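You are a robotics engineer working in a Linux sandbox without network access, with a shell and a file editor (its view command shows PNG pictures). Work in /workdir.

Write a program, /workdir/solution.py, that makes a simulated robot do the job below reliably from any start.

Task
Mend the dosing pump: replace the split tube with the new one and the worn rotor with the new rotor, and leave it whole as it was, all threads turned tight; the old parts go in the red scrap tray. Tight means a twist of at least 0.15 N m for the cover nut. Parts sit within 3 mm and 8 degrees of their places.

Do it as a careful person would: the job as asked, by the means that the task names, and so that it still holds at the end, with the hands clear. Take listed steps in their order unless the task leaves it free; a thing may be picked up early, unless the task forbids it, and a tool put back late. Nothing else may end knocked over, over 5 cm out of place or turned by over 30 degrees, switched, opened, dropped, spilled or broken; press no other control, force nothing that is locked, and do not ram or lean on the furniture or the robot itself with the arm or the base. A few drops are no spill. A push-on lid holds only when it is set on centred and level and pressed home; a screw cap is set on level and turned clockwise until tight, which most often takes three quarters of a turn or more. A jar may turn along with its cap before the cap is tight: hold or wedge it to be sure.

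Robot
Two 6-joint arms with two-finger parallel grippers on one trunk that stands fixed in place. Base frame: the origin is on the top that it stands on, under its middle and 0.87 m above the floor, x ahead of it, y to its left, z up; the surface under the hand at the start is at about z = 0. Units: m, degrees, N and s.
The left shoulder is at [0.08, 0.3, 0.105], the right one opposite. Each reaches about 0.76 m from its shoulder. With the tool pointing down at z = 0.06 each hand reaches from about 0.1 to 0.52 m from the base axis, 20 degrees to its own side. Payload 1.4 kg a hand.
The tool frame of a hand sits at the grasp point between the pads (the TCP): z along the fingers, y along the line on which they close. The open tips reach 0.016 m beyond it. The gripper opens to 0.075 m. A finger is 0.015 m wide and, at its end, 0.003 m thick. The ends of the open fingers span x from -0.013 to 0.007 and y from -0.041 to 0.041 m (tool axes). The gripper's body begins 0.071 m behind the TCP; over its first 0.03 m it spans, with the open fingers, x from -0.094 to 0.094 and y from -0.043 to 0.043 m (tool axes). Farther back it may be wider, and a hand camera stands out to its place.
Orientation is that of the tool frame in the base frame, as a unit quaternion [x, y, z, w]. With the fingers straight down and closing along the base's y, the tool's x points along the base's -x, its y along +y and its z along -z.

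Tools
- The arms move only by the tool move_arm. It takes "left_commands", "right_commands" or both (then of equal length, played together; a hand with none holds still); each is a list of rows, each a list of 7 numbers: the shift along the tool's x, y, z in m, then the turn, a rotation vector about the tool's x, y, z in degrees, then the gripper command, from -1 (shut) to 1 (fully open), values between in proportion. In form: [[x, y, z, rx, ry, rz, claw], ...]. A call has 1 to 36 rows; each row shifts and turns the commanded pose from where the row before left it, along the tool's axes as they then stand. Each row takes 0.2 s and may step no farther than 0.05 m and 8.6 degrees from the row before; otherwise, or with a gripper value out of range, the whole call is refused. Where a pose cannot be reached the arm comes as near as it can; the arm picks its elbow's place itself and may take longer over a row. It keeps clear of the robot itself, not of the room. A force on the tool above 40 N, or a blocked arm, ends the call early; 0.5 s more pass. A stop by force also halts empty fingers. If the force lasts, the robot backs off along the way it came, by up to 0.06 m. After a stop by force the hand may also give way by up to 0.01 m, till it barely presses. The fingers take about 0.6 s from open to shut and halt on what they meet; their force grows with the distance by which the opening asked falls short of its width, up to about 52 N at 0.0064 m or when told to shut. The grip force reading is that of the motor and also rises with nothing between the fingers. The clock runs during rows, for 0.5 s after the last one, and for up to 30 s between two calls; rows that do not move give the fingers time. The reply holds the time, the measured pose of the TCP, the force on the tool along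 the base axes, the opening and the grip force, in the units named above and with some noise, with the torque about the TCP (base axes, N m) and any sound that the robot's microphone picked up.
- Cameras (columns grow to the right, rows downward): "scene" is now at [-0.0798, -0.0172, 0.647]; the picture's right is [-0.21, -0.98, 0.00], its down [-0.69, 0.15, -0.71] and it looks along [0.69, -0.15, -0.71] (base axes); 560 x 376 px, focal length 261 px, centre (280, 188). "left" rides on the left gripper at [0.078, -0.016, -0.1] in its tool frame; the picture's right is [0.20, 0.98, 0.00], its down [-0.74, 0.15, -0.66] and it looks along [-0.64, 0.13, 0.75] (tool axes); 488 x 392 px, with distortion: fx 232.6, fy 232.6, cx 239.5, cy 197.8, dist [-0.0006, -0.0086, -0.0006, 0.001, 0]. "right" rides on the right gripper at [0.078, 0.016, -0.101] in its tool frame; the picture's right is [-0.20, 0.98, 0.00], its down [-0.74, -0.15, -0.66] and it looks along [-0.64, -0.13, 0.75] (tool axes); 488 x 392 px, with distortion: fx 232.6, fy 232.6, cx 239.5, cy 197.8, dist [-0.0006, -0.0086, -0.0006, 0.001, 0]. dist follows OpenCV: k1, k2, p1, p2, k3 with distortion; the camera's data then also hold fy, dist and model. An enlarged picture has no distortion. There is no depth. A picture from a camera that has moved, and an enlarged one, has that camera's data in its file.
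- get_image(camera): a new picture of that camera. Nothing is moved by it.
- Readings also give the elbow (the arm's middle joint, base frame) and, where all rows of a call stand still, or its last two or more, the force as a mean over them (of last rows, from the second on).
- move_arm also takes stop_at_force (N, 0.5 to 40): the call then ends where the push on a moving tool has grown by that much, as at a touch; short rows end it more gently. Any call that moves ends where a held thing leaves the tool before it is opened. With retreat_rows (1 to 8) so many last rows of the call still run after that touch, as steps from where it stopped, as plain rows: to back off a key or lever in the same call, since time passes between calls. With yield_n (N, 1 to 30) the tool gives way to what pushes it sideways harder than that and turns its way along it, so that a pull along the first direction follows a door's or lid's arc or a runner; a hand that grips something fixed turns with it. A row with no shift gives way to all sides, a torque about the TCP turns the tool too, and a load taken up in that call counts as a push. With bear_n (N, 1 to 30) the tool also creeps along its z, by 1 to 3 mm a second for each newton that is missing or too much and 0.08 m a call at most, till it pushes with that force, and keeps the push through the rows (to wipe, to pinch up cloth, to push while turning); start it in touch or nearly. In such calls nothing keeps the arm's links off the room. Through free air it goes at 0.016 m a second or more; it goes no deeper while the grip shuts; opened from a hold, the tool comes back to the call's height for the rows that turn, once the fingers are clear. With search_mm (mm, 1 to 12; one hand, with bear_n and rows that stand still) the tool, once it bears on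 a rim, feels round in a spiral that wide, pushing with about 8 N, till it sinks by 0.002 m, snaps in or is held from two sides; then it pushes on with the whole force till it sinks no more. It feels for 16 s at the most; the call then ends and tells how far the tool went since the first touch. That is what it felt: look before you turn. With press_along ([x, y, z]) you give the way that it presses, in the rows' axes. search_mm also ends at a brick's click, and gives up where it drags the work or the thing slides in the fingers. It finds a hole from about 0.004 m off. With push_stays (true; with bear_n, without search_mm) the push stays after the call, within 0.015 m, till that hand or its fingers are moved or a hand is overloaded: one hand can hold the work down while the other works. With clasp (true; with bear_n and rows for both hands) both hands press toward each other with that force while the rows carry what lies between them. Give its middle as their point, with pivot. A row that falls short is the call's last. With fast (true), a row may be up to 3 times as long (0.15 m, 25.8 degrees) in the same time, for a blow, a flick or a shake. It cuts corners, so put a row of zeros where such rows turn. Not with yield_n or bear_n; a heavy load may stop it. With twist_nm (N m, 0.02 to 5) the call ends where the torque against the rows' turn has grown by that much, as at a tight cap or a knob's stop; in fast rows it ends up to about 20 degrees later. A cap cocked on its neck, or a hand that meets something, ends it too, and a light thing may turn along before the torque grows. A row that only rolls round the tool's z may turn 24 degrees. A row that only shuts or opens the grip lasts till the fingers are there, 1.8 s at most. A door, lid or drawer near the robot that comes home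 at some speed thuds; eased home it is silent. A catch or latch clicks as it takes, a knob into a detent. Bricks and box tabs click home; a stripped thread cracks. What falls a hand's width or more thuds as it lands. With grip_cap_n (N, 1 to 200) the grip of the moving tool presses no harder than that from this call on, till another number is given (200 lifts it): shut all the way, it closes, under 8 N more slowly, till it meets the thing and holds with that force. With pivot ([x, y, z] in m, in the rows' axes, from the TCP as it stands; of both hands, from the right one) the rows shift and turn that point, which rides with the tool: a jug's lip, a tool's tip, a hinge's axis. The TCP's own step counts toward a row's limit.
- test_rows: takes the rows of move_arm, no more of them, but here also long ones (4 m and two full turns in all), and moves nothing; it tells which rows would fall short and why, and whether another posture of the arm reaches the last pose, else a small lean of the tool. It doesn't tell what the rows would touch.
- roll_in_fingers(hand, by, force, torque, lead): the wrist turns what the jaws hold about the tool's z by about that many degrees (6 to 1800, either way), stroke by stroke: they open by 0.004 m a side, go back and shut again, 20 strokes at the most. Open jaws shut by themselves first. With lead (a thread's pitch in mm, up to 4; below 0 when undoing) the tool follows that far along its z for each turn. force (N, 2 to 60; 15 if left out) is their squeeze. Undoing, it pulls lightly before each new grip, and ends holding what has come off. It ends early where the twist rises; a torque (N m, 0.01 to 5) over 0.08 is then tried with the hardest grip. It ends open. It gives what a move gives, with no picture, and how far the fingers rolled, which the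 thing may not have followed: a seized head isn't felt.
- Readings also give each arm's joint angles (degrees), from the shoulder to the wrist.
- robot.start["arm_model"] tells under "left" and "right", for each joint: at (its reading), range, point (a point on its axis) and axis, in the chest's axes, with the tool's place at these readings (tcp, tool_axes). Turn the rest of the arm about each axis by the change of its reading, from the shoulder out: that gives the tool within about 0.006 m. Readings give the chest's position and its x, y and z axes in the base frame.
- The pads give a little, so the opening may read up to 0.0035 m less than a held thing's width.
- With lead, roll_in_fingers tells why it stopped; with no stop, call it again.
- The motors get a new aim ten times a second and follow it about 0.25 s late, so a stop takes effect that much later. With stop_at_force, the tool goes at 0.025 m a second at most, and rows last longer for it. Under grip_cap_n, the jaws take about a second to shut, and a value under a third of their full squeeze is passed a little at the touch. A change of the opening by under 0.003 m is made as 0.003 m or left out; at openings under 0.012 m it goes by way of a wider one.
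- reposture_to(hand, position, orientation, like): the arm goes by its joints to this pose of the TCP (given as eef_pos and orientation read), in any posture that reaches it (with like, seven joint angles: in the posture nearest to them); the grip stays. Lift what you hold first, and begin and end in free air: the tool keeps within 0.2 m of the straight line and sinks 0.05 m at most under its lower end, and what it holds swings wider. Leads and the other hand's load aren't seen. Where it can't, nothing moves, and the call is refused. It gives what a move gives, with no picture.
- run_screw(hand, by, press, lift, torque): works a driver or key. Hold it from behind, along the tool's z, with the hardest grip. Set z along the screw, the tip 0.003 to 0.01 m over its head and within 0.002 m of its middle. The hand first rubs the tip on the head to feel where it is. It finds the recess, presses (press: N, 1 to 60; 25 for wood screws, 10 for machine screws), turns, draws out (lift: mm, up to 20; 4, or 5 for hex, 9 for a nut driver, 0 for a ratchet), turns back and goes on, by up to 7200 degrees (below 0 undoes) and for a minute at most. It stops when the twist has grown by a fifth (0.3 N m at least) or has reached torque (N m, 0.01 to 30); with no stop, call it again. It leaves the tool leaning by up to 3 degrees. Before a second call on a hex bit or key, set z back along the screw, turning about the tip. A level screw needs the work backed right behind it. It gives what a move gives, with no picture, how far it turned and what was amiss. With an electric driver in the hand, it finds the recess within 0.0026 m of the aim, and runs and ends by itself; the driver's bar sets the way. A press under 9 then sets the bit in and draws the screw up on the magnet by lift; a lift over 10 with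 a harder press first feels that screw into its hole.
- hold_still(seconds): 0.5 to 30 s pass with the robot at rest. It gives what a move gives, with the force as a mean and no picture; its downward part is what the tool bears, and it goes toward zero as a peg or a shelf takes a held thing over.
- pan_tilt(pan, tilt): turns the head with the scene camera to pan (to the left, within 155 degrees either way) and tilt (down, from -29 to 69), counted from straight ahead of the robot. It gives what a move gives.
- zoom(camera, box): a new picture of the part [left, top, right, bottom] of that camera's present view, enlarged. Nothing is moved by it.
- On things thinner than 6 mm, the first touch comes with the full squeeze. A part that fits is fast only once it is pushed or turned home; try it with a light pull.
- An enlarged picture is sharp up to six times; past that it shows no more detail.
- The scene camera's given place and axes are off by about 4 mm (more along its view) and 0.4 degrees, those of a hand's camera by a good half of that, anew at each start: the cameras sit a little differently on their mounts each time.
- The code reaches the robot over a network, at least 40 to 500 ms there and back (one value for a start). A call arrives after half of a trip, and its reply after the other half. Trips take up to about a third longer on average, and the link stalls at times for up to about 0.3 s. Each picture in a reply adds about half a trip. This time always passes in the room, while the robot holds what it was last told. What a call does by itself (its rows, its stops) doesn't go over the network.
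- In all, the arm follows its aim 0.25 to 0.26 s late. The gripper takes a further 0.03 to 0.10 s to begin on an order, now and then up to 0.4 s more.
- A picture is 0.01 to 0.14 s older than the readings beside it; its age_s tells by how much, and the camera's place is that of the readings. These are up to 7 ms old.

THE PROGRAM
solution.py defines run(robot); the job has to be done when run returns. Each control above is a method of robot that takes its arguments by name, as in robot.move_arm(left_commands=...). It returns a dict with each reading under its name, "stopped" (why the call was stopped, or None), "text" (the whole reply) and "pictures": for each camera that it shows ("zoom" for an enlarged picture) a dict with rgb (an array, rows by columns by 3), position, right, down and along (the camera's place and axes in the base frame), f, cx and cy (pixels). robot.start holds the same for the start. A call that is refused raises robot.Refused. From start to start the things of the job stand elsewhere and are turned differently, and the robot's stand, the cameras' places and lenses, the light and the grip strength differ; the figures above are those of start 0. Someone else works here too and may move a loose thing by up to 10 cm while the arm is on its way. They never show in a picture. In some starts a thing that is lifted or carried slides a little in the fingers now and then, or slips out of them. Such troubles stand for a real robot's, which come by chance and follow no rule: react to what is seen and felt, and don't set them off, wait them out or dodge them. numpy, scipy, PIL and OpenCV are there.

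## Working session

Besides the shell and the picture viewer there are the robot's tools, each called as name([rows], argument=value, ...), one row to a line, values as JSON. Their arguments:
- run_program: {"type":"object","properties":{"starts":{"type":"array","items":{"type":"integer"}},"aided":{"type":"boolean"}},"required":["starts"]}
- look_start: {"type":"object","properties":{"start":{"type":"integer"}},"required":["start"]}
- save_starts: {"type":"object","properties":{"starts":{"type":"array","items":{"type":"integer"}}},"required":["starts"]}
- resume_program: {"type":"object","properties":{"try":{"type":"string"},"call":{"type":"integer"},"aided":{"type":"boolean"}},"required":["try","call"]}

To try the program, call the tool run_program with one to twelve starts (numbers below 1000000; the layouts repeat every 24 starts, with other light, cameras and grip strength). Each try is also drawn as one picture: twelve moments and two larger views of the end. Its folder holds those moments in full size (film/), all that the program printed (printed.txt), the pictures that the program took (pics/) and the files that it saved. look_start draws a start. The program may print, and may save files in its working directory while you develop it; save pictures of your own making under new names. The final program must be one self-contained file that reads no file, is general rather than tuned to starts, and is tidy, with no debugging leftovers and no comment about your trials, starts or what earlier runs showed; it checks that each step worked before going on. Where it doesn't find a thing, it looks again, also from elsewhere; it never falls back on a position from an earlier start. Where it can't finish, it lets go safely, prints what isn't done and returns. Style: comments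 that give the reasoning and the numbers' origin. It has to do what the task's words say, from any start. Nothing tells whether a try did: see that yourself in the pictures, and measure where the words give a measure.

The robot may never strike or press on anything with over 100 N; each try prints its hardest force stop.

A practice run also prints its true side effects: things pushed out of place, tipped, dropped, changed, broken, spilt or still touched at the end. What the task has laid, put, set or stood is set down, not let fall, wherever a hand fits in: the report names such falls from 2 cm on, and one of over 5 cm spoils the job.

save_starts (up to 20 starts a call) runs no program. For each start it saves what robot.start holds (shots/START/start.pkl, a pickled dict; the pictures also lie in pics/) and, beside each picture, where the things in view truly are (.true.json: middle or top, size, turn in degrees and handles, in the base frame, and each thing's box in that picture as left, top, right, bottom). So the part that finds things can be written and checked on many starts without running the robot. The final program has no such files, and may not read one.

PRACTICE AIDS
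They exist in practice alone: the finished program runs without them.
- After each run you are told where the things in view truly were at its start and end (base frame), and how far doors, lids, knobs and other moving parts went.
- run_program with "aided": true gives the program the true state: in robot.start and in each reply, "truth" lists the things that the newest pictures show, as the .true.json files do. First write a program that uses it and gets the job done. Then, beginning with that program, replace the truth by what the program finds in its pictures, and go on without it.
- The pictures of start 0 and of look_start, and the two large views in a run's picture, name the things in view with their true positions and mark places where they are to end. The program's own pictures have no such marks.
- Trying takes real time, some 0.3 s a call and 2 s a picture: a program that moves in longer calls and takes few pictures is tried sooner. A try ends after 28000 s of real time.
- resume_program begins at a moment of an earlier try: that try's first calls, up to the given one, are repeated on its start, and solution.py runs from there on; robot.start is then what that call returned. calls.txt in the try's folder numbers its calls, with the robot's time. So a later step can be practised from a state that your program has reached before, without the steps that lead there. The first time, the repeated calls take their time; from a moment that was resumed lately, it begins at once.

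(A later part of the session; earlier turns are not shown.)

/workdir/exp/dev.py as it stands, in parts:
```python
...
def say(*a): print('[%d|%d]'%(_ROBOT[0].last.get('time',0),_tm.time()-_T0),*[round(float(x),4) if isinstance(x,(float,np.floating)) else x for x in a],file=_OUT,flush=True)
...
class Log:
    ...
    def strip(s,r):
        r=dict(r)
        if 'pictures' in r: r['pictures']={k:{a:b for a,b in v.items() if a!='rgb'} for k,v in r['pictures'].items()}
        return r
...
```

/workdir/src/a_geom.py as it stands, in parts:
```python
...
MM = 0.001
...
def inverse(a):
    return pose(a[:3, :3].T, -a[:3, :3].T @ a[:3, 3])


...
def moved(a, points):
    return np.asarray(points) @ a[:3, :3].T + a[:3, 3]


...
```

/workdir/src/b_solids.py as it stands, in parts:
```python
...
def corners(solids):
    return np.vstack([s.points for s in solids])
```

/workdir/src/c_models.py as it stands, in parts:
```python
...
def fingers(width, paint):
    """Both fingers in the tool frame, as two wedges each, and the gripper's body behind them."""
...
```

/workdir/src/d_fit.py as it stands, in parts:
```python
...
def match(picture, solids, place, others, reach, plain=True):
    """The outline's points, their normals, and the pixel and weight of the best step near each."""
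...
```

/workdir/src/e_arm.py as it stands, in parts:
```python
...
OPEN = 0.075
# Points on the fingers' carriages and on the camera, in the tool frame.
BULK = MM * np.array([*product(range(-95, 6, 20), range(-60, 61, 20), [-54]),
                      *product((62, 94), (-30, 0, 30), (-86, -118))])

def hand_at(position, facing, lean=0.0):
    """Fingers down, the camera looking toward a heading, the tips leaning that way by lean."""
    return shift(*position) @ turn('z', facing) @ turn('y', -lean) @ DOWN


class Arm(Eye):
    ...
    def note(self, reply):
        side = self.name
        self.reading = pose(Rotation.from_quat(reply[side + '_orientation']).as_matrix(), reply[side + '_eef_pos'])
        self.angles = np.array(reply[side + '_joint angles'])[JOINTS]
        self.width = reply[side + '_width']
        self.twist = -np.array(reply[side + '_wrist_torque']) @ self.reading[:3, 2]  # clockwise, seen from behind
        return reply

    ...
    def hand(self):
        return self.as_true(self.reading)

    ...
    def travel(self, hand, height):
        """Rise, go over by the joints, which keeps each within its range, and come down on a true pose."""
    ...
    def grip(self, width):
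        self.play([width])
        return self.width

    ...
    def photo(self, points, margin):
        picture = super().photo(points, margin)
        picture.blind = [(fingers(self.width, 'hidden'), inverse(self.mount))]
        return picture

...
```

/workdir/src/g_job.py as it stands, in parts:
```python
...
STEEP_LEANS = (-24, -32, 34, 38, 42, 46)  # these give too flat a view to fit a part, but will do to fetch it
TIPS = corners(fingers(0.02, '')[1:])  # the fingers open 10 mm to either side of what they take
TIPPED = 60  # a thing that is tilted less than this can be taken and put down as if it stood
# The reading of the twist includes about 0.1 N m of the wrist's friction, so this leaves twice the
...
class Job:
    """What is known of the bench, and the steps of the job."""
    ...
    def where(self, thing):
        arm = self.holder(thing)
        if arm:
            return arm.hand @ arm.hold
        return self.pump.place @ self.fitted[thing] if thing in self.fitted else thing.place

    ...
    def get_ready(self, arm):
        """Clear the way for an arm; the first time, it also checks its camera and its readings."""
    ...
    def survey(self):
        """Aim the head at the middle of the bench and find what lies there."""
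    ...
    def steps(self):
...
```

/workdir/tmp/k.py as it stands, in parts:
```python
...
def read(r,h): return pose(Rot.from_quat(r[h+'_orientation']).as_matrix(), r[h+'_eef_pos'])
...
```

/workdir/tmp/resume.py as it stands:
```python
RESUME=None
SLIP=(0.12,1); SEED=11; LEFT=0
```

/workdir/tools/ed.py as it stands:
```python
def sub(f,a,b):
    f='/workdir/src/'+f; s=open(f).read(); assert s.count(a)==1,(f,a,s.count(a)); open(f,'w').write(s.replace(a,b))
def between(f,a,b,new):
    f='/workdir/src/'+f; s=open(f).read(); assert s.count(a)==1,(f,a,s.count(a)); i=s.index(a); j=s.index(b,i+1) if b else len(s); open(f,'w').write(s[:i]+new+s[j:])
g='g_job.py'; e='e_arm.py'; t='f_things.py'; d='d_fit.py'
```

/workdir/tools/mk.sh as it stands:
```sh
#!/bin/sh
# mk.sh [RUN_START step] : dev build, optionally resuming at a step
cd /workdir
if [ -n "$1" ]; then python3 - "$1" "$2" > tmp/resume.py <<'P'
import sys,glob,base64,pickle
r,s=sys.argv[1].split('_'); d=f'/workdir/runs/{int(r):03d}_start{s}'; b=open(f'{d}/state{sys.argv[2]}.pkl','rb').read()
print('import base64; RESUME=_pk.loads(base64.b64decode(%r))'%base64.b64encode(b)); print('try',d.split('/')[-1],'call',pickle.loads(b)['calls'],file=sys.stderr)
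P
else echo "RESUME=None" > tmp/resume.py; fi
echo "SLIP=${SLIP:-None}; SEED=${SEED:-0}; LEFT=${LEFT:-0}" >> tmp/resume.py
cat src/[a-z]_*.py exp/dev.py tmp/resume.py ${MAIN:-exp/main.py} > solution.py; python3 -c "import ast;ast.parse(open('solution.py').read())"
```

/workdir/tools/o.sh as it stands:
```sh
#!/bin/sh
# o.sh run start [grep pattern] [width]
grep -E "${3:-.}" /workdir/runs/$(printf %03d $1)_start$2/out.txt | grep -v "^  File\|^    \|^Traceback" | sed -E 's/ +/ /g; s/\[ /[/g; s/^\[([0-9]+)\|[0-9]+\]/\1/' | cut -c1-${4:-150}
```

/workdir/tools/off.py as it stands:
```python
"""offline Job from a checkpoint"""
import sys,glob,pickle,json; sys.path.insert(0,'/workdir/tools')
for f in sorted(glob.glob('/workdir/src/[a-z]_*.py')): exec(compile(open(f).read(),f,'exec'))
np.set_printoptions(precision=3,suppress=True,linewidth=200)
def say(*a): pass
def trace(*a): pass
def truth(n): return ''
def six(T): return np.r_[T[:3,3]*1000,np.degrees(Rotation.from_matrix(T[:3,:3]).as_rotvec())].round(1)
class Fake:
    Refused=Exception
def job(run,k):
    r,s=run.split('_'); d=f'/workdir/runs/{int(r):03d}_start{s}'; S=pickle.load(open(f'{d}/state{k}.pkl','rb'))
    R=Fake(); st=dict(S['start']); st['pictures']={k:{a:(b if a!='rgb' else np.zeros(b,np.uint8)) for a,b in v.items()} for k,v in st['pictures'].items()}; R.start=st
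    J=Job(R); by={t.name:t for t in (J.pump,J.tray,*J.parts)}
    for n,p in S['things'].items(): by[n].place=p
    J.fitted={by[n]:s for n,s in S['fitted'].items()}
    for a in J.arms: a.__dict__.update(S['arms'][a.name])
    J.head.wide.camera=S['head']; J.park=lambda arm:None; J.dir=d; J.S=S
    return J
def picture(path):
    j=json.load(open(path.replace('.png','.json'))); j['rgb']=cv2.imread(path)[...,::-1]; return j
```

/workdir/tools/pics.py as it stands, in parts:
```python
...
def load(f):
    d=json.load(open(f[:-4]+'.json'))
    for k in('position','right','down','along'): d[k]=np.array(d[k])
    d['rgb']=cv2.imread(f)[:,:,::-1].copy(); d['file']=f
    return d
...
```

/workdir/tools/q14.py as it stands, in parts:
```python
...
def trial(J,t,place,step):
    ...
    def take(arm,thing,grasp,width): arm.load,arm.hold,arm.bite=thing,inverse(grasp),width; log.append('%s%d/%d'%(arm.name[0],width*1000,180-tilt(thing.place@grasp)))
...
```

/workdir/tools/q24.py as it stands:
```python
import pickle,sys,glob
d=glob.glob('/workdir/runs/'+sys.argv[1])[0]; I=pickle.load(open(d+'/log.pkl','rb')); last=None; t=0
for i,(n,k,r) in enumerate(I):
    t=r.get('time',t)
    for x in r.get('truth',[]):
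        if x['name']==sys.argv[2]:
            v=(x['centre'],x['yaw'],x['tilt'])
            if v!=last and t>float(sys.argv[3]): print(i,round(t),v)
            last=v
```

View /workdir/tmp/m.png

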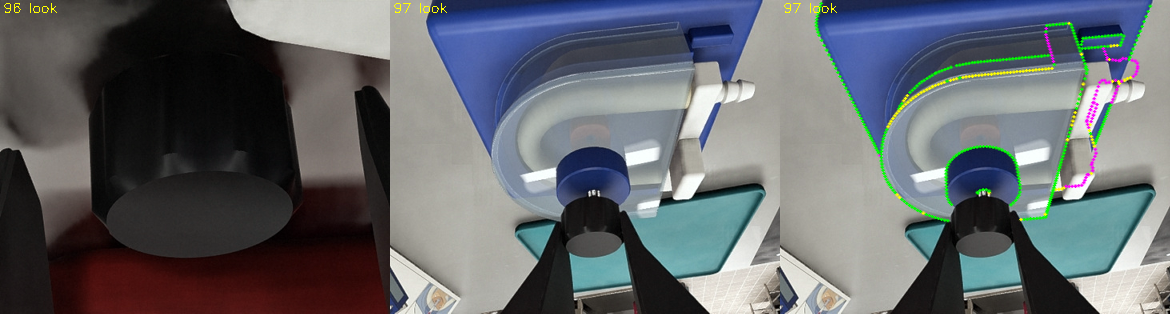

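```bash
cd /workdir/tools; ./o.sh 36 193 "plan|MISSED|INJECT|LOST" 150 | head -8; cat > q25.py <<'E'
from off import *
J=job('36_193',8); a=J.right
I=pickle.load(open(J.dir+'/log.pkl','rb'))
for i in (503,507,509,510):
    a.note(I[i][2]); H=a.hand
    # true hand from the nut in the fingers is not known; use the calibrated one
    T=J.where(J.new_tube)
    for n,p in (('barb tip',(33.5,-74,7)),('barb root',(33.5,-58,7)),('bar end lo',(44,-57,0)),('bar end hi',(44,-46,14)),('tab',(13,-57,36)),('barb2',(-33.5,-74,7))):
        print(i,n,(moved(inverse(H)@T,np.array(p)*MM)*1000).round())
    print(six(J.nut.place),six(H),a.offset)
E
python3 q25.py; grep -n "BULK" ../src/*.py
```

```text
226 plan cover nut right -145 23 24 0.029 [307.5 -145. 0. -0. -0. -105.2] True
247 plan pump cover right -250 24 24 0.038 [528.2 -111.3 0. -0. -0. -105.3] True
265 INJECT pump cover 7 10
269 LOST pump cover ([0.374, -0.02, 0.069], -105.0, 0)
269 MISSED pump cover check_load < take < move < lay_by < take_off ([0.374, -0.02, 0.069], -105.0, 0)
275 plan pump cover right -250 24 24 0.038 [528.2 -111.3 0. -0. -0. -105.1] True
316 plan worn rotor right -180 12 12 0.02 [458.7 -262.7 8.3 -0.2 0.1 106.9] True
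354 plan split tube right -180 12 13 0.011 [345.8 -260.7 6.3 -0.9 0.6 106.6] True
503 barb tip [ 84.   9. -68.]
503 barb root [ 76.  22. -65.]
503 bar end lo [ 70.  18. -55.]
503 bar end hi [ 59.  27. -65.]
503 tab [ 79.  33. -99.]
503 barb2 [136.  43. -93.]
[ 310.2 -143.6    4.6    1.     0.3 -107.2] [ 307.9 -142.    30.9   96.1  126.8  -21.8] [-0.008  0.008  0.011]
507 barb tip [ 83.   7. -66.]
507 barb root [ 76.  21. -63.]
507 bar end lo [ 70.  17. -53.]
507 bar end hi [ 59.  26. -63.]
507 tab [ 80.  32. -97.]
507 barb2 [136.  40. -91.]
[ 310.2 -143.6    4.6    1.     0.3 -107.2] [ 306.3 -140.8   32.4   97.8  126.1  -22.3] [-0.008  0.008  0.011]
509 barb tip [ 83.   6. -67.]
509 barb root [ 76.  20. -64.]
509 bar end lo [ 70.  16. -53.]
509 bar end hi [ 60.  25. -64.]
509 tab [ 80.  30. -97.]
509 barb2 [136.  39. -92.]
[ 310.2 -143.6    4.6    1.     0.3 -107.2] [ 307.6 -140.8   32.2   97.8  125.7  -22. ] [-0.008  0.008  0.011]
510 barb tip [ 99.  -4. -26.]
510 barb root [ 92.  10. -22.]
510 bar end lo [ 86.   6. -12.]
510 bar end hi [ 76.  16. -22.]
510 tab [ 96.  22. -56.]
510 barb2 [153.  28. -49.]
[ 310.2 -143.6    4.6    1.     0.3 -107.2] [ 314.2 -136.2   74.7   99.2  124.2  -19.2] [-0.008  0.008  0.011]
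../src/e_arm.py:15:BULK = MM * np.array([*product(range(-95, 6, 20), range(-60, 61, 20), [-54]),
../src/e_arm.py:154:        points = np.vstack([corners(fingers(OPEN, '')[1:]), BULK])
../src/g_job.py:297:        body, tips = moved(hand, BULK), moved(hand, TIPS + np.sign(TIPS) * (0, width / 2, 0))
```

View /workdir/start0/pics/000_scene.png

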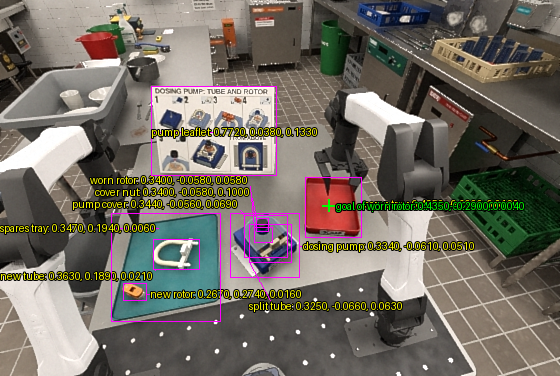

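```bash
cd /workdir/tools; cat > q26.py <<'E'
"""things that moved while a hand was busy with something else"""
import pickle,sys,glob,re,numpy as np
for d in sorted(sum((glob.glob('/workdir/runs/'+a+'_start*') for a in sys.argv[1:]),[])):
    try: I=pickle.load(open(d+'/log.pkl','rb')); L=open(d+'/out.txt').read().split('\n')
    except Exception: continue
    ev=[]
    for l in L:
        m=re.match(r'\[(\d+)\|\d+\] (=== STEP \d|plan \w+ \w+|lifted|set |sunk|line up|  sink|stroke|pull|tighten|cinch|MISSED|INJECT|LOST|sight|seated|first turn)',l)
        if m: ev.append((int(m[1]),m[2].strip()))
    last={}; t=0; out=[]
    for i,(n,k,r) in enumerate(I):
        t=r.get('time',t); tr={x['name']:x for x in r.get('truth',[]) if 'centre' in x}
        for name in ('dosing pump','scrap tray','spares tray','pump leaflet'):
            if name in tr:
                x=tr[name]; v=np.r_[np.array(x['centre'])*1000,x['yaw'],x['tilt']]
                if name in last:
                    dv=v-last[name]; dv[3]=(dv[3]+180)%360-180
                    if np.abs(dv[:3]).max()>2.1 or abs(dv[3])>2.1 or abs(dv[4])>1.1:
                        before=[e for e in ev if e[0]<=t-1]; step=[e for e in before if e[1].startswith('===')][-1:]
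                        out.append('%s@%d(c%d) %s [%s|%s>%s]'%(name.split()[0],t,i,dv.round().astype(int).tolist(),step[0][1][-1] if step else '',before[-1][1] if before else '',([e for e in ev if e[0]>t-1] or [(0,'')])[0][1]))
                last[name]=v
    if out: print(d[-12:],*out[:5],sep='\n     ')
E
python3 q26.py 027 032 033 034 035 036 | cut -c1-120
```

```text
/034_start66
     dosing@920(c530) [-3, 1, 0, -2, 0] [9|cinch>cinch]
/034_start68
     pump@358(c237) [3, 1, 0, 0, 0] [1|sight>sight]
     pump@403(c273) [6, 2, 0, 1, 0] [1|sight>sight]
/035_start68
     pump@223(c141) [6, 2, 0, 1, 0] [1|sight>MISSED]
036_start198
     dosing@835(c563) [-2, 2, 0, -3, 0] [9|cinch>cinch]
```

```bash
cd /workdir/tools; for s in 36_196 36_198 34_66; do echo == $s; ./o.sh ${s%_*} ${s#*_} "STEP 9|tighten |cinch|seated cover nut|pull" 170 | awk '/STEP 9/{f=1} f' | sed -E 's/\(\[[^]]*\], (-?[0-9.]+), [0-9]+\) \(/nut \1 (/' | tail -22; done
```

```text
== 36_196
982 === STEP 9 tighten the nut after call 715
1000 tighten 0 -0.0203 0.0288 nut -175.0 ([0.279, -0.034, 0.051], -114.0, 0)
1011 tighten 1 0.0194 0.0288 nut -31.0 ([0.279, -0.034, 0.051], -114.0, 0)
1022 tighten 2 -0.0443 0.0288 nut 113.0 ([0.279, -0.034, 0.051], -114.0, 0)
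1035 tighten 3 -0.0235 0.0288 nut -103.0 ([0.28, -0.034, 0.051], -114.0, 0)
1046 tighten 4 0.0266 0.0288 nut 41.0 ([0.279, -0.034, 0.051], -114.0, 0)
1057 tighten 5 -0.0314 0.0288 nut -175.0 ([0.28, -0.034, 0.051], -114.0, 0)
1072 tighten 6 0.0036 0.0288 nut -31.0 ([0.28, -0.034, 0.051], -114.0, 0)
1083 tighten 7 0.035 0.0288 nut 113.0 ([0.28, -0.034, 0.051], -114.0, 0)
1095 tighten 8 -0.0221 0.0288 nut -103.0 ([0.28, -0.034, 0.051], -114.0, 0)
1107 tighten 9 -0.0059 0.0288 nut 41.0 ([0.28, -0.034, 0.051], -114.0, 0)
1113 cinch 0.1937 nut -110.0 ([0.28, -0.034, 0.051], -114.0, 0)
1114 cinch 0.2521 nut -112.0 ([0.28, -0.034, 0.051], -114.0, 0)
1115 cinch 0.3624 nut -115.0 ([0.28, -0.034, 0.051], -114.0, 0)
1116 cinch 0.2667 nut -118.0 ([0.28, -0.034, 0.051], -114.0, 0)
1117 cinch 0.3594 nut -120.0 ([0.28, -0.034, 0.051], -114.0, 0)
1118 cinch 0.3528 nut -123.0 ([0.28, -0.034, 0.051], -114.0, 0)
1119 cinch 0.5042 nut -125.0 ([0.28, -0.034, 0.051], -114.0, 0)
1121 seated cover nut 0.6645 [-0. -0.9 0.6 0.2 0.2 0.1] nut -125.0 ([0.28, -0.034, 0.051], -114.0, 0)
== 36_198
686 === STEP 9 tighten the nut after call 496
711 tighten 0 0.037 0.0283 nut 105.0 ([0.308, -0.06, 0.051], -89.0, 0)
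722 tighten 1 0.0148 0.0283 nut -109.0 ([0.308, -0.06, 0.051], -89.0, 0)
733 tighten 2 -0.0297 0.0281 nut 37.0 ([0.308, -0.06, 0.051], -89.0, 0)
744 tighten 3 -0.0206 0.0278 nut -177.0 ([0.308, -0.06, 0.051], -89.0, 0)
757 tighten 4 0.0203 0.0278 nut -32.0 ([0.308, -0.06, 0.051], -89.0, 0)
771 tighten 5 -0.0057 0.0278 nut 113.0 ([0.308, -0.06, 0.051], -89.0, 0)
785 tighten 6 -0.0033 0.0278 nut -102.0 ([0.308, -0.06, 0.051], -89.0, 0)
797 tighten 7 -0.0601 0.0278 nut 42.0 ([0.308, -0.06, 0.051], -89.0, 0)
809 tighten 8 0.0575 0.0278 nut -174.0 ([0.308, -0.06, 0.051], -89.0, 0)
823 tighten 9 0.0361 0.0278 nut -29.0 ([0.308, -0.06, 0.051], -89.0, 0)
830 cinch 0.2114 nut 168.0 ([0.308, -0.06, 0.051], -89.0, 0)
831 cinch 0.1578 nut 166.0 ([0.308, -0.06, 0.051], -89.0, 0)
832 cinch 0.3494 nut 163.0 ([0.307, -0.059, 0.051], -90.0, 0)
833 cinch 0.3481 nut 160.0 ([0.307, -0.059, 0.051], -90.0, 0)
834 cinch 0.4029 nut 157.0 ([0.307, -0.059, 0.051], -90.0, 0)
835 cinch 0.2751 nut 155.0 ([0.305, -0.057, 0.051], -93.0, 0)
836 cinch 0.5372 nut 152.0 ([0.304, -0.057, 0.051], -93.0, 0)
838 seated cover nut 0.7211 [0.4 -0.8 0.3 0.2 -0.1 -0.3] nut 152.0 ([0.304, -0.057, 0.051], -93.0, 0)
== 34_66
781 === STEP 9 tighten the nut after call 473
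805 tighten 0 0.0248 0.0282 nut 24.0 ([0.208, -0.069, 0.051], -134.0, 0)
817 tighten 1 -0.0108 0.0278 nut 166.0 ([0.208, -0.069, 0.051], -134.0, 0)
829 tighten 2 -0.0224 0.0278 nut -50.0 ([0.208, -0.069, 0.051], -134.0, 0)
841 tighten 3 -0.0524 0.0278 nut 95.0 ([0.208, -0.069, 0.051], -134.0, 0)
852 tighten 4 -0.0177 0.0278 nut -122.0 ([0.208, -0.069, 0.051], -134.0, 0)
864 tighten 5 0.0203 0.0278 nut 23.0 ([0.208, -0.069, 0.051], -134.0, 0)
876 tighten 6 0.0078 0.0278 nut 167.0 ([0.208, -0.069, 0.051], -134.0, 0)
888 tighten 7 0.0243 0.0278 nut -49.0 ([0.208, -0.069, 0.051], -134.0, 0)
900 tighten 8 0.0122 0.0278 nut 96.0 ([0.208, -0.069, 0.051], -134.0, 0)
913 tighten 9 -0.028 0.0278 nut -121.0 ([0.207, -0.069, 0.051], -134.0, 0)
919 cinch 0.2513 nut 91.0 ([0.206, -0.069, 0.051], -135.0, 0)
920 cinch 0.1927 nut 88.0 ([0.203, -0.068, 0.051], -137.0, 0)
922 cinch 0.2936 nut 85.0 ([0.201, -0.068, 0.051], -138.0, 0)
922 cinch 0.3118 nut 83.0 ([0.201, -0.067, 0.051], -139.0, 0)
923 cinch 0.3227 nut 81.0 ([0.2, -0.067, 0.051], -139.0, 0)
924 cinch 0.252 nut 78.0 ([0.199, -0.067, 0.051], -140.0, 0)
925 cinch 0.3311 nut 75.0 ([0.199, -0.066, 0.051], -141.0, 0)
926 cinch 0.47 nut 72.0 ([0.198, -0.066, 0.051], -141.0, 0)
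929 seated cover nut 0.7489 [0.1 -0. -0.2 1.3 1.6 0.3] nut 72.0 ([0.198, -0.066, 0.051], -141.0, 0)
```

```bash
cd /workdir/tools; python3 q24.py 036_start196 "dosing pump" 0 | awk '{printf "%s ", $0} NR%2==0{print ""}' | head -20; ./o.sh 36 196 "plan|MISSED|STEP|CRASH|INJECT|seated|LOST|CAUGHT|sunk" 130 | tail -32
```

```text
33 41 ([0.276, -0.029, 0.051], -118.0, 0) 34 42 ([0.276, -0.028, 0.052], -118.0, 1) 
35 43 ([0.276, -0.028, 0.052], -118.0, 0) 36 46 ([0.276, -0.029, 0.051], -118.0, 0) 
38 51 ([0.276, -0.029, 0.052], -118.0, 0) 39 52 ([0.276, -0.028, 0.052], -118.0, 1) 
40 53 ([0.276, -0.029, 0.052], -118.0, 1) 41 56 ([0.276, -0.029, 0.051], -118.0, 0) 
45 63 ([0.276, -0.029, 0.052], -118.0, 0) 46 64 ([0.276, -0.029, 0.051], -118.0, 0) 
53 76 ([0.278, -0.031, 0.052], -116.0, 0) 54 77 ([0.278, -0.031, 0.052], -116.0, 1) 
55 78 ([0.278, -0.031, 0.052], -116.0, 0) 56 82 ([0.278, -0.031, 0.051], -116.0, 0) 
60 88 ([0.278, -0.031, 0.052], -116.0, 0) 61 89 ([0.278, -0.031, 0.051], -116.0, 0) 
66 100 ([0.278, -0.031, 0.052], -116.0, 1) 67 101 ([0.278, -0.031, 0.051], -116.0, 0) 
74 113 ([0.279, -0.033, 0.051], -115.0, 0) 75 114 ([0.279, -0.032, 0.052], -115.0, 0) 
76 115 ([0.279, -0.033, 0.051], -115.0, 0) 87 137 ([0.279, -0.033, 0.052], -115.0, 0) 
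88 138 ([0.279, -0.033, 0.051], -115.0, 0) 94 149 ([0.279, -0.034, 0.051], -114.0, 0) 
95 150 ([0.28, -0.034, 0.052], -114.0, 0) 96 152 ([0.279, -0.034, 0.051], -114.0, 0) 
744 1036 ([0.28, -0.034, 0.051], -114.0, 0) 745 1042 ([0.279, -0.034, 0.051], -114.0, 0) 
751 1058 ([0.28, -0.034, 0.051], -114.0, 0) 483 plan pump cover right 70 0 0 0.038 [472.7 -83.6 0. -0. -0. -149.1] True
520 === STEP 3 scrap the worn rotor after call 337
520 plan worn rotor right -180 0 0 0.02 [450.6 -248.3 5. 0.1 -0.1 102. ] True
557 === STEP 4 scrap the split tube after call 364
557 plan split tube right -180 0 1 0.011 [375.2 -274.8 3.7 -0.5 -1. -172.2] True
594 === STEP 5 fit the new tube after call 394
594 plan new tube left 0 6 6 0.011 [281.6 -27.2 48.3 0.1 0. -119.1] True
626 INJECT new tube 2 8
629 LOST new tube ([0.376, 0.239, 0.021], 33.0, 0)
629 MISSED new tube check_load < take < move < put_in ([0.376, 0.239, 0.021], 33.0, 0)
637 plan new tube left 0 6 6 0.011 [281.6 -27.2 48.3 0.1 0. -119.1] True
682 sunk 0.01 0
699 sunk 0.0 3
704 seated new tube 0.9261 [-0.1 0. -0.1 0.1 -0. -0.1] ([0.27, -0.03, 0.063], -114.0, 0) ([0.279, -0.034, 0.051], -114.0, 0)
704 === STEP 6 fit the new rotor after call 490
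704 plan new rotor left 0 12 12 0.02 [281.6 -27.2 48.3 0.1 0. -119.1] True
728 INJECT new rotor 3 8
731 LOST new rotor ([0.281, 0.342, 0.016], 8.0, 0)
731 MISSED new rotor check_load < take < move < put_in ([0.281, 0.342, 0.016], 8.0, 0)
738 plan new rotor left 0 12 12 0.02 [281.6 -27.2 48.3 0.1 0. -119.1] True
814 sunk 0.0 0
820 seated new rotor 0.6917 [-0.7 0.1 0.3 0.2 0.2 -0.2] ([0.285, -0.036, 0.058], -114.0, 0) ([0.279, -0.034, 0.051], -114.0, 0)
820 === STEP 7 put the cover on after call 572
820 plan pump cover right 70 0 0 0.038 [281.6 -27.2 48.3 0.1 0. -119.1] True
880 sunk 0.018 0
923 sunk 0.0 0
928 seated pump cover 0.9263 [-0.2 0.2 -0.5 0.2 0.3 -0.1] ([0.289, -0.037, 0.069], -114.0, 0) ([0.279, -0.034, 0.051], -114.0, 0)
928 === STEP 8 put the nut on after call 667
928 plan cover nut right 0 1 0 0.029 [281.6 -27.3 93.3 0.1 -0. -69.1] True
973 sunk 0.006 0
982 === STEP 9 tighten the nut after call 715
1121 seated cover nut 0.6645 [-0. -0.9 0.6 0.2 0.2 0.1] ([0.285, -0.036, 0.1], -125.0, 0) ([0.28, -0.034, 0.051], -114.0, 0)
```

```bash
cd /workdir; cat > exp/main_hand.py <<'E'
def checkpoint(J,steps): pass
def main(R):
    J=Job(R); J.survey(); a=J.right; J.get_ready(a); out=[]
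    for facing,lean,w in ((90,0,0.075),(0,0,0.075),(-60,0,0.075),(90,0,0.03),(60,40,0.075),(120,-25,0.05),(150,0,0.075)):
        try:
            a.travel(hand_at((0.27,-0.13,0.2),facing,lean),0.15); a.grip(w)
        except Exception as e: say(repr(e)); continue
        p=J.head.photo(moved(a.hand,np.array(list(product((-0.11,0.11),(-0.1,0.1),(-0.17,0.02))))),0.0)
        out.append(dict(rgb=p.rgb.astype(np.uint8),f=p.f,centre=p.centre,camera=p.camera,hand=a.hand,width=a.width,mount=a.mount,facing=facing,lean=lean))
    _pk.dump(out,open('hand.pkl','wb'))
E
MAIN=exp/main_hand.py tools/mk.sh
```

```text
(no output)
```

run_program(starts=[2], aided=true)

```text
start 2: the program ran to its end; ended at 88 s after 60 calls; force stops 0; side effects: none; picture: runs/037_start2/film.png
truly, at the start (base frame, m): dosing pump middle [0.311, -0.075, 0.051], turned -60.0 degrees; new tube middle [0.297, 0.185, 0.021], turned 11.0 degrees; new rotor middle [0.393, 0.165, 0.016], turned 39.0 degrees; pump cover middle [0.32, -0.069, 0.069], turned -60.0 degrees; cover nut middle [0.316, -0.072, 0.1], turned -60.0 degrees; split tube middle [0.302, -0.08, 0.063], turned -60.0 degrees; worn rotor middle [0.316, -0.072, 0.058], turned -60.0 degrees; red scrap tray top [0.468, -0.304, 0.004], turned -83.0 degrees; scrap tray middle [0.468, -0.304, 0.016], turned -83.0 degrees; spares tray middle [0.334, 0.211, 0.006], turned -94.0 degrees; pump leaflet middle [0.782, -0.102, 0.133], turned -78.0 degrees
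truly, at the end (base frame, m): dosing pump middle [0.311, -0.075, 0.051], turned -60.0 degrees; new tube middle [0.297, 0.185, 0.021], turned 11.0 degrees; new rotor middle [0.393, 0.165, 0.016], turned 39.0 degrees; pump cover middle [0.32, -0.069, 0.069], turned -60.0 degrees; cover nut middle [0.316, -0.072, 0.1], turned -60.0 degrees; split tube middle [0.302, -0.08, 0.063], turned -60.0 degrees; worn rotor middle [0.316, -0.072, 0.058], turned -60.0 degrees; red scrap tray top [0.468, -0.304, 0.004], turned -83.0 degrees; spares tray middle [0.334, 0.211, 0.006], turned -94.0 degrees; scrap tray middle [0.468, -0.304, 0.016], turned -83.0 degrees
```

```bash
cd /workdir/tools; cat > q27.py <<'E'
from off import *
O=pickle.load(open('/workdir/runs/037_start2/hand.pkl','rb')); ims=[]
PTS=eval(sys.argv[1]) if len(sys.argv)>1 else BULK
for o in O[:6]:
    im=np.ascontiguousarray(o['rgb']); s=520/im.shape[1]; im=cv2.resize(((im/255.)**0.6*255).astype(np.uint8),None,fx=s,fy=s)
    def px(p):
        q=moved(inverse(o['camera'])@o['hand'],p); return (o['f']*q[:,:2]/q[:,2:]+o['centre'])*s
    for p in px(PTS): cv2.circle(im,tuple(int(v) for v in p),1,(255,255,0),-1)
    for S in fingers(o['width'],'')[1:]: cv2.polylines(im,[cv2.convexHull(px(S.points).astype(np.int32))],True,(0,255,0),1)
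    cv2.putText(im,'%s %s'%(o['facing'],o['lean']),(3,14),0,0.5,(255,0,0),1); ims.append(im)
H=max(i.shape[0] for i in ims); ims=[np.pad(i,((0,H-i.shape[0]),(0,520-i.shape[1]),(0,0))) for i in ims]
cv2.imwrite('/workdir/tmp/m.png',np.vstack([np.hstack(ims[:3]),np.hstack(ims[3:6])])[...,::-1])
E
python3 q27.py
```

```text
(no output)
```

View /workdir/tmp/m.png

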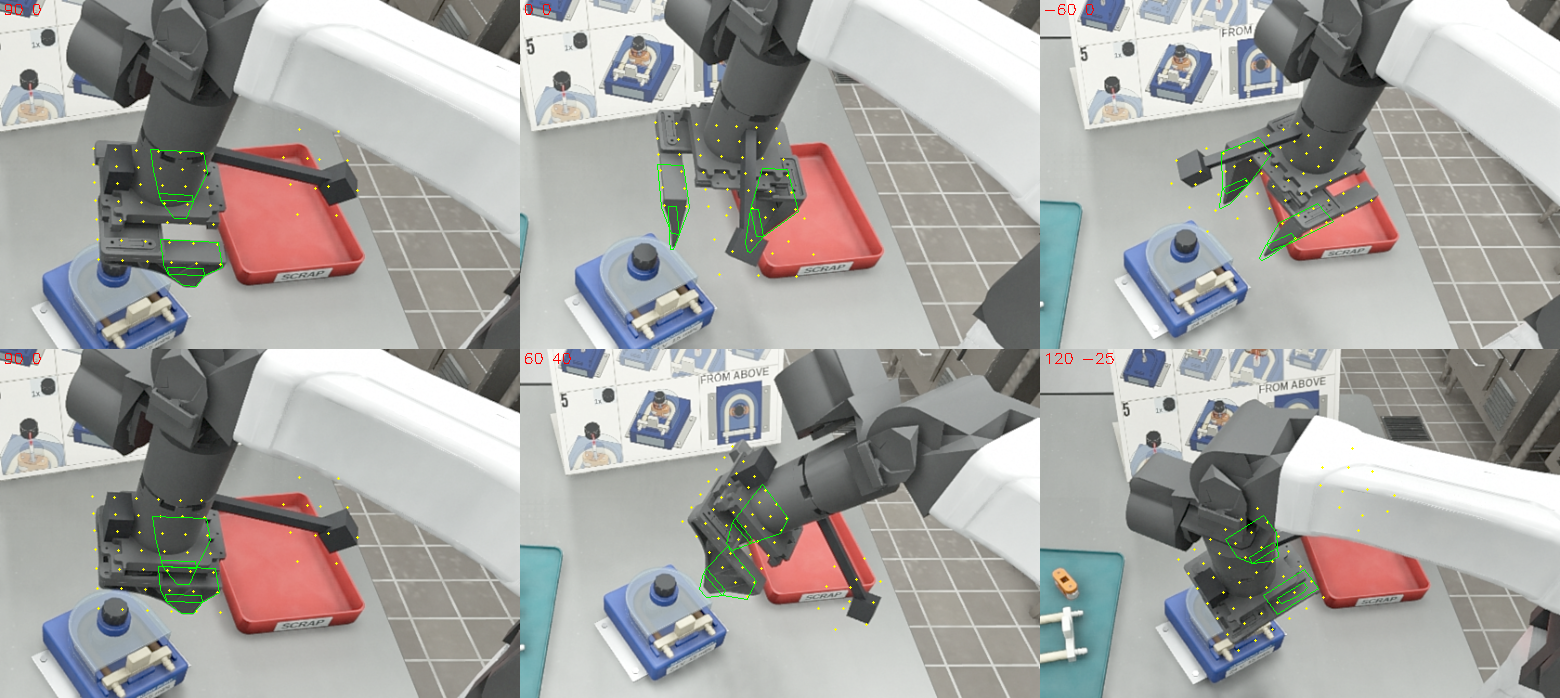

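```bash
cd /workdir/tools; cat q17.py; cat q11.py | head -40; cat q14.py; ls -d ../runs/*/state8.pkl | wc -l
```

```text
"""plans of the unmoved things with old and new elbow limit"""
from off import *
from q11 import before
from q14 import trial
for run in sys.argv[1:]:
    row=[]
    for lim in (2,31):
        out=[]
        for k,name in ((5,'new_tube'),(6,'new_rotor'),(7,'cover'),(8,'nut')):
            try: J=job(run,k); pic=before(J)
            except Exception: continue
            J.head.photo=lambda *a:pic; J.latest=pic
            for a in J.arms: a.limits[2,0]=lim
            t=getattr(J,name); ok,log=trial(J,t,t.place,J.steps()[k][1]); out.append(' '.join(log))
        out.append(str([round(float(v)) for v in J.stroke(J.turner())])); row.append(out)
    print(run,row[1],'' if row[0]==row[1] else [a for a,b in zip(*row) if a!=b],flush=True)
from off import *
import time
def before(J):
    b=J.S['before']; p=Picture(dict(b,rgb=cv2.imdecode(b['jpg'],1),right=(1,0,0),down=(0,1,0),along=(0,0,1),position=(0,0,0))); p.camera=J.S['head']; return p
class Done(Exception): pass
def trial(J,t,place,step):
    log=[]
    t.place=place; J.fitted.pop(t,None)
    J.reach_round=lambda *a:None
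    def take(arm,thing,grasp,width): arm.load,arm.hold,arm.bite=thing,inverse(grasp),width; log.append('%s%d/%d'%(arm.name[0],width*1000,180-tilt(thing.place@grasp)))
    def put(arm,goal,base=None): log.append('->%d'%(180-tilt(goal@inverse(arm.hold)))); arm.load.place=goal; arm.load=None
    J.take=take; J.set_down=put
    J.where=lambda thing,w=Job.where:(thing.place if thing not in J.fitted else J.pump.place@J.fitted[thing])
    try: step(t)
    except Missed: return True,log
    except Trouble as e: return False,log
    finally:
        for a in J.arms: a.load=None
if __name__=='__main__':
    rng=np.random.default_rng(0)
    for run,k,name,rolls in (('24_96',6,'new_rotor',(90,-90,180)),('24_74',8,'nut',(90,180)),('24_77',6,'new_rotor',(90,-90)),('24_100',8,'nut',(90,180))):
        J=job(run,k); pic=before(J); J.head.photo=lambda *a:pic; t=getattr(J,name); home=moved(t.place,t.middle); ok=0
        for i in range(8):
            for _ in range(99):
                xy=home[:2]+(J.pump.place[:2,3]-home[:2])*rng.random()+rng.normal(0,0.04,2); roll=rng.choice(rolls)
                p=shift(*xy,0.002)@t.lying(turn('z',rng.uniform(0,360))@turn('x',roll))
                if not any(o.touches(J.where(o),moved(p,t.points),0.004) for o in J.around(t,p)): break
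            t0=time.time(); r,log=trial(J,t,p,J.set_upright); print(run,name,xy.round(2),roll,round(heading(p[:3,0])),'pump',np.linalg.norm(xy-J.pump.place[:2,3]).round(2),r,log,round(time.time()-t0),flush=True)
"""planner sweep: things moved by up to 10 cm"""
from off import *
from q11 import before
import time
def trial(J,t,place,step):
    log=[]
    t.place=place; J.fitted.pop(t,None)
    def reach(arm,thing,grasp,width):
        h=shift(z=0.045)@J.where(thing)@grasp; arm.aloft(arm.aloft(h,0),ABOVE_ALL)
    J.reach_round=reach
    def take(arm,thing,grasp,width): arm.load,arm.hold,arm.bite=thing,inverse(grasp),width; log.append('%s%d/%d'%(arm.name[0],width*1000,180-tilt(thing.place@grasp)))
    def put(arm,goal,base=None): arm.aloft(shift(z=0.045)@goal@inverse(arm.hold),0.112); log.append('via'); arm.load.place=goal; arm.load=None
    def insert(arm,goal): arm.aloft(shift(z=J.headroom(goal))@goal@inverse(arm.hold),0.112); arm.load=None
    def thread(arm):
        ok=lambda seat:arm.spare(J.over_seat(arm,seat,0.001),J.over_seat(arm,seat,0.017))>3
        n=max(len(list(a)) for r,a in groupby([NUT_SEAT@turn('z',-y) for y in range(0,720,8)],ok) if r); log.append('arc%d'%(8*n-8)); arm.load=None
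    J.take=take; J.set_down=put; J.insert=insert; J.start_thread=thread
    J.where=lambda thing:(thing.place if thing not in J.fitted else J.pump.place@J.fitted[thing])
    try: step(); return True,log
    except Exception as e: return False,log+[repr(e)]
    finally:
        for a in J.arms: a.load=None
if __name__=='__main__':
    rng=np.random.default_rng(int(sys.argv[1])); N=int(sys.argv[2])
    for run in sys.argv[3:]:
        for k,name in ((5,'new_tube'),(6,'new_rotor'),(7,'cover'),(8,'nut')):
            try: J=job(run,k)
            except FileNotFoundError: continue
            if not J.S.get("before"): continue
            pic=before(J); J.head.photo=lambda *a:pic; J.latest=pic; t=getattr(J,name); home=t.place.copy(); mid=t.centre(); out=[]
            for i in range(N):
                for _ in range(99):
                    a=rng.uniform(0,6.283); r=rng.uniform(0.05,0.1)
                    p=shift(*mid[:2]+r*np.array([np.cos(a),np.sin(a)]))@turn('z',rng.uniform(-20,20))@shift(*-mid[:2])@home
                    b=moved(p,t.points)
                    if b[:,0].min()>0.15 and not any(o.touches(J.where(o),b*(1,1,0)+(0,0,0.003),0.006) or o.touches(J.where(o),b,0.006) for o in (*J.loose(t),)): break
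                t0=time.time(); ok,log=trial(J,t,p,J.steps()[k][1])
                print('ok ' if ok else 'BAD',run,name,mid[:2].round(2),moved(p,t.middle)[:2].round(3),round(heading(p[:3,0])),log,round(time.time()-t0),flush=True)
97
```

```bash
cd /workdir/tools; python3 - <<'E'
from ed import *
between(e,"# Points on the fingers' carriages","\n\ndef hand_at",'''# Points 12 mm apart in the fingers' carriages, the camera and its stalk, in the tool frame.
BULK = MM * np.array([*product(range(-94, 7, 12), range(-60, 61, 12), (-54, -66)),
                      *product((62, 73, 84, 95), range(-36, 37, 12), range(-122, -85, 12)),
                      *product(range(14, 51, 12), (-12, 0, 12), (-100, -112))])
''')
sub(g,"""TIPS = corners(fingers(0.02, '')[1:])  # the fingers open 10 mm to either side of what they take
""","""# Points along the edges of the fingers, which open 10 mm to either side of what they take.
TIPS = np.vstack([np.linspace(*np.split(wedge.points, 2), 5).reshape(-1, 3) for wedge in fingers(0.02, '')[1:]])
""")
E
sed -i 's/range(-94, 7, 12), range(-60, 61, 12), (-54, -66)/np.linspace(-95, 5, 9), range(-60, 61, 12), (-54, -66)/' ../src/e_arm.py; sed -n 10,20p ../src/e_arm.py
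cat > q28.py <<'E'
"""plans of all steps with the old and the new hand model"""
from off import *
import off,time
from q11 import before
from q14 import trial
NEW=(off.BULK,off.TIPS)
OLD=(MM*np.array([*product(range(-95,6,20),range(-60,61,20),[-54]),*product((62,94),(-30,0,30),(-86,-118))]),corners(fingers(0.02,'')[1:]))
def one(run):
    row=[]; ts=[]
    for off.BULK,off.TIPS in (OLD,NEW):
        out=[]; t0=time.time()
        for k,name in ((2,'cover'),(3,'old_rotor'),(4,'old_tube'),(5,'new_tube'),(6,'new_rotor'),(7,'cover'),(8,'nut')):
            try: J=job(run,k); pic=before(J)
            except Exception: continue
            J.head.photo=lambda *a:pic; J.latest=pic
            t=getattr(J,name); ok,log=trial(J,t,J.where(t),J.steps()[k][1]); out.append('%d:'%k+' '.join(log))
        row.append(out); ts.append(round(time.time()-t0))
    return '%s %s %s %s'%(run,ts,row[1],'' if row[0]==row[1] else 'WAS %s'%[a for a,b in zip(*row) if a!=b])
if __name__=='__main__':
    from multiprocessing import Pool
    for o in Pool(2).imap(one,sys.argv[1:]): print(o,flush=True)
E
OMP_NUM_THREADS=1 timeout 570 python3 q28.py $(for s in 192 193 194 195 196 197 198 199 200 201 202 203; do echo 36_$s; done) $(for s in 36 37 38 39 40 41 42 43 44 45 46 47; do echo 32_$s; done) | tr -d "'"
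```

```text
JOINTS = [0, 1, 3, 4, 5, 6]  # the readings list seven joints, of which the third is not there
DOWN = pose(np.diag([-1.0, 1.0, -1.0]))
OPEN = 0.075
# Points 12 mm apart in the fingers' carriages, the camera and its stalk, in the tool frame.
BULK = MM * np.array([*product(np.linspace(-95, 5, 9), range(-60, 61, 12), (-54, -66)),
                      *product((62, 73, 84, 95), range(-36, 37, 12), range(-122, -85, 12)),
                      *product(range(14, 51, 12), (-12, 0, 12), (-100, -112))])


def hand_at(position, facing, lean=0.0):
36_192 [6, 6] [2:r38/12 via, 3:r20/0 via, 4:r11/0 via, 5:l11/18, 6:l20/12, 7:r38/15, 8:r29/7 arc200] 
36_193 [13, 15] [2:r38/24 via, 3:r20/12 via, 4:r11/12 via, 5:l11/0 via l26/12, 6:l20/17, 7:r38/24, 8:r29/23 arc136] 
36_194 [6, 7] [2:r38/11 via, 3:r20/0 via, 4:r11/0 via, 5:l11/17, 6:l20/12, 7:r38/17, 8:r29/3 arc232] 
36_195 [6, 7] [2:r38/12 via, 3:r20/5 via, 4:r26/0 via, 5:l11/17, 6:l20/24, 7:r38/11, 8:r29/2 arc232] 
36_196 [6, 7] [2:r38/0 via, 3:r20/0 via, 4:r11/0 via, 5:l11/6, 6:l20/12, 7:r38/0, 8:r29/1 arc232] 
36_197 [2, 3] [2:r38/0 via, 3:r20/0 via, 4:r11/0 via, 5:l26/0] 
36_198 [6, 7] [2:r38/6 via, 3:r20/0 via, 4:r11/0 via, 5:l11/11, 6:l20/18, 7:r38/5, 8:r29/4 arc232] 
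36_199 [6, 6] [2:r38/5 via, 3:r20/0 via, 4:r11/0 via, 5:l11/12, 6:l20/6, 7:r38/5, 8:r29/0 arc232] 
36_200 [6, 7] [2:r38/5 via, 3:r20/0 via, 4:r11/0 via, 5:l26/18, 6:l20/12, 7:r38/6, 8:r29/3 arc232] 
36_201 [7, 8] [2:l38/5 via, 3:r20/5 via, 4:r11/5 via, 5:l11/0, 6:l20/6, 7:r38/10, 8:r29/3 arc232] 
36_202 [5, 6] [2:r38/17 via, 3:r20/17 via, 4:r26/5 via, 5:l11/18, 6:l20/17, 7:r38/17, 8:r29/15 arc144] 
36_203 [5, 7] [2:r38/0 via, 3:r20/0 via, 4:r11/0 via, 5:l26/17, 6:l20/12, 7:r38/0, 8:r29/2 arc240] 
32_36 [5, 7] [2:r38/12 via, 3:r20/5 via, 4:r26/0 via, 5:l11/11, 6:l20/17, 7:r38/7, 8:r29/3 arc232] 
32_37 [21, 25] [2:r38/12 via, 3:r20/6 via, 4:r11/6 via, 5:l11/0 via l26/17, 6:l20/0 via r20/30, 7:r38/10, 8:r29/8 arc184] 
32_38 [9, 11] [2:l38/24 via, 3:r20/5 via, 4:r26/0 via, 5:l26/0, 6:l20/0, 7:r38/18, 8:r29/3 arc232] 
32_39 [6, 7] [2:r38/12 via, 3:r20/6 via, 4:r11/0 via, 5:l11/11, 6:l20/12, 7:r38/17, 8:r29/3 arc232] 
32_40 [9, 10] [2:l38/23 via, 3:r20/11 via, 4:r11/11 via, 5:l11/0, 6:l20/12, 7:r38/18, 8:r29/7 arc184] 
32_41 [5, 7] [2:r38/12 via, 3:r20/6 via, 4:r11/6 via, 5:l26/0, 6:l20/5, 7:r38/9, 8:r29/7 arc184] 
32_42 [5, 6] [2:r38/0 via, 3:r20/0 via, 4:r11/0 via, 5:l11/0, 6:l20/24, 7:r38/0, 8:r29/0 arc240] 
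32_43 [8, 10] [2:l38/12 via, 3:r20/0 via, 4:r11/0 via, 5:l11/5, 6:l20/6, 7:l38/12, 8:r29/1 arc232] 
32_44 [5, 7] [2:r38/12 via, 3:r20/12 via, 4:r11/6 via, 5:l11/23, 6:r20/23, 7:r38/12, 8:r29/12 arc168] 
32_45 [6, 7] [2:r38/12 via, 3:r20/5 via, 4:r26/0 via, 5:l11/6, 6:l20/12, 7:r38/12, 8:r29/5 arc232] 
32_46 [6, 8] [2:r38/17 via, 3:r20/5 via, 4:r11/5 via, 5:l11/0, 6:l20/0, 7:r38/23, 8:r29/4 arc224] 
32_47 [5, 7] [2:r38/11 via, 3:r20/5 via, 4:r11/5 via, 5:l11/0, 6:l20/6, 7:r38/11, 8:r29/4 arc224] 
```

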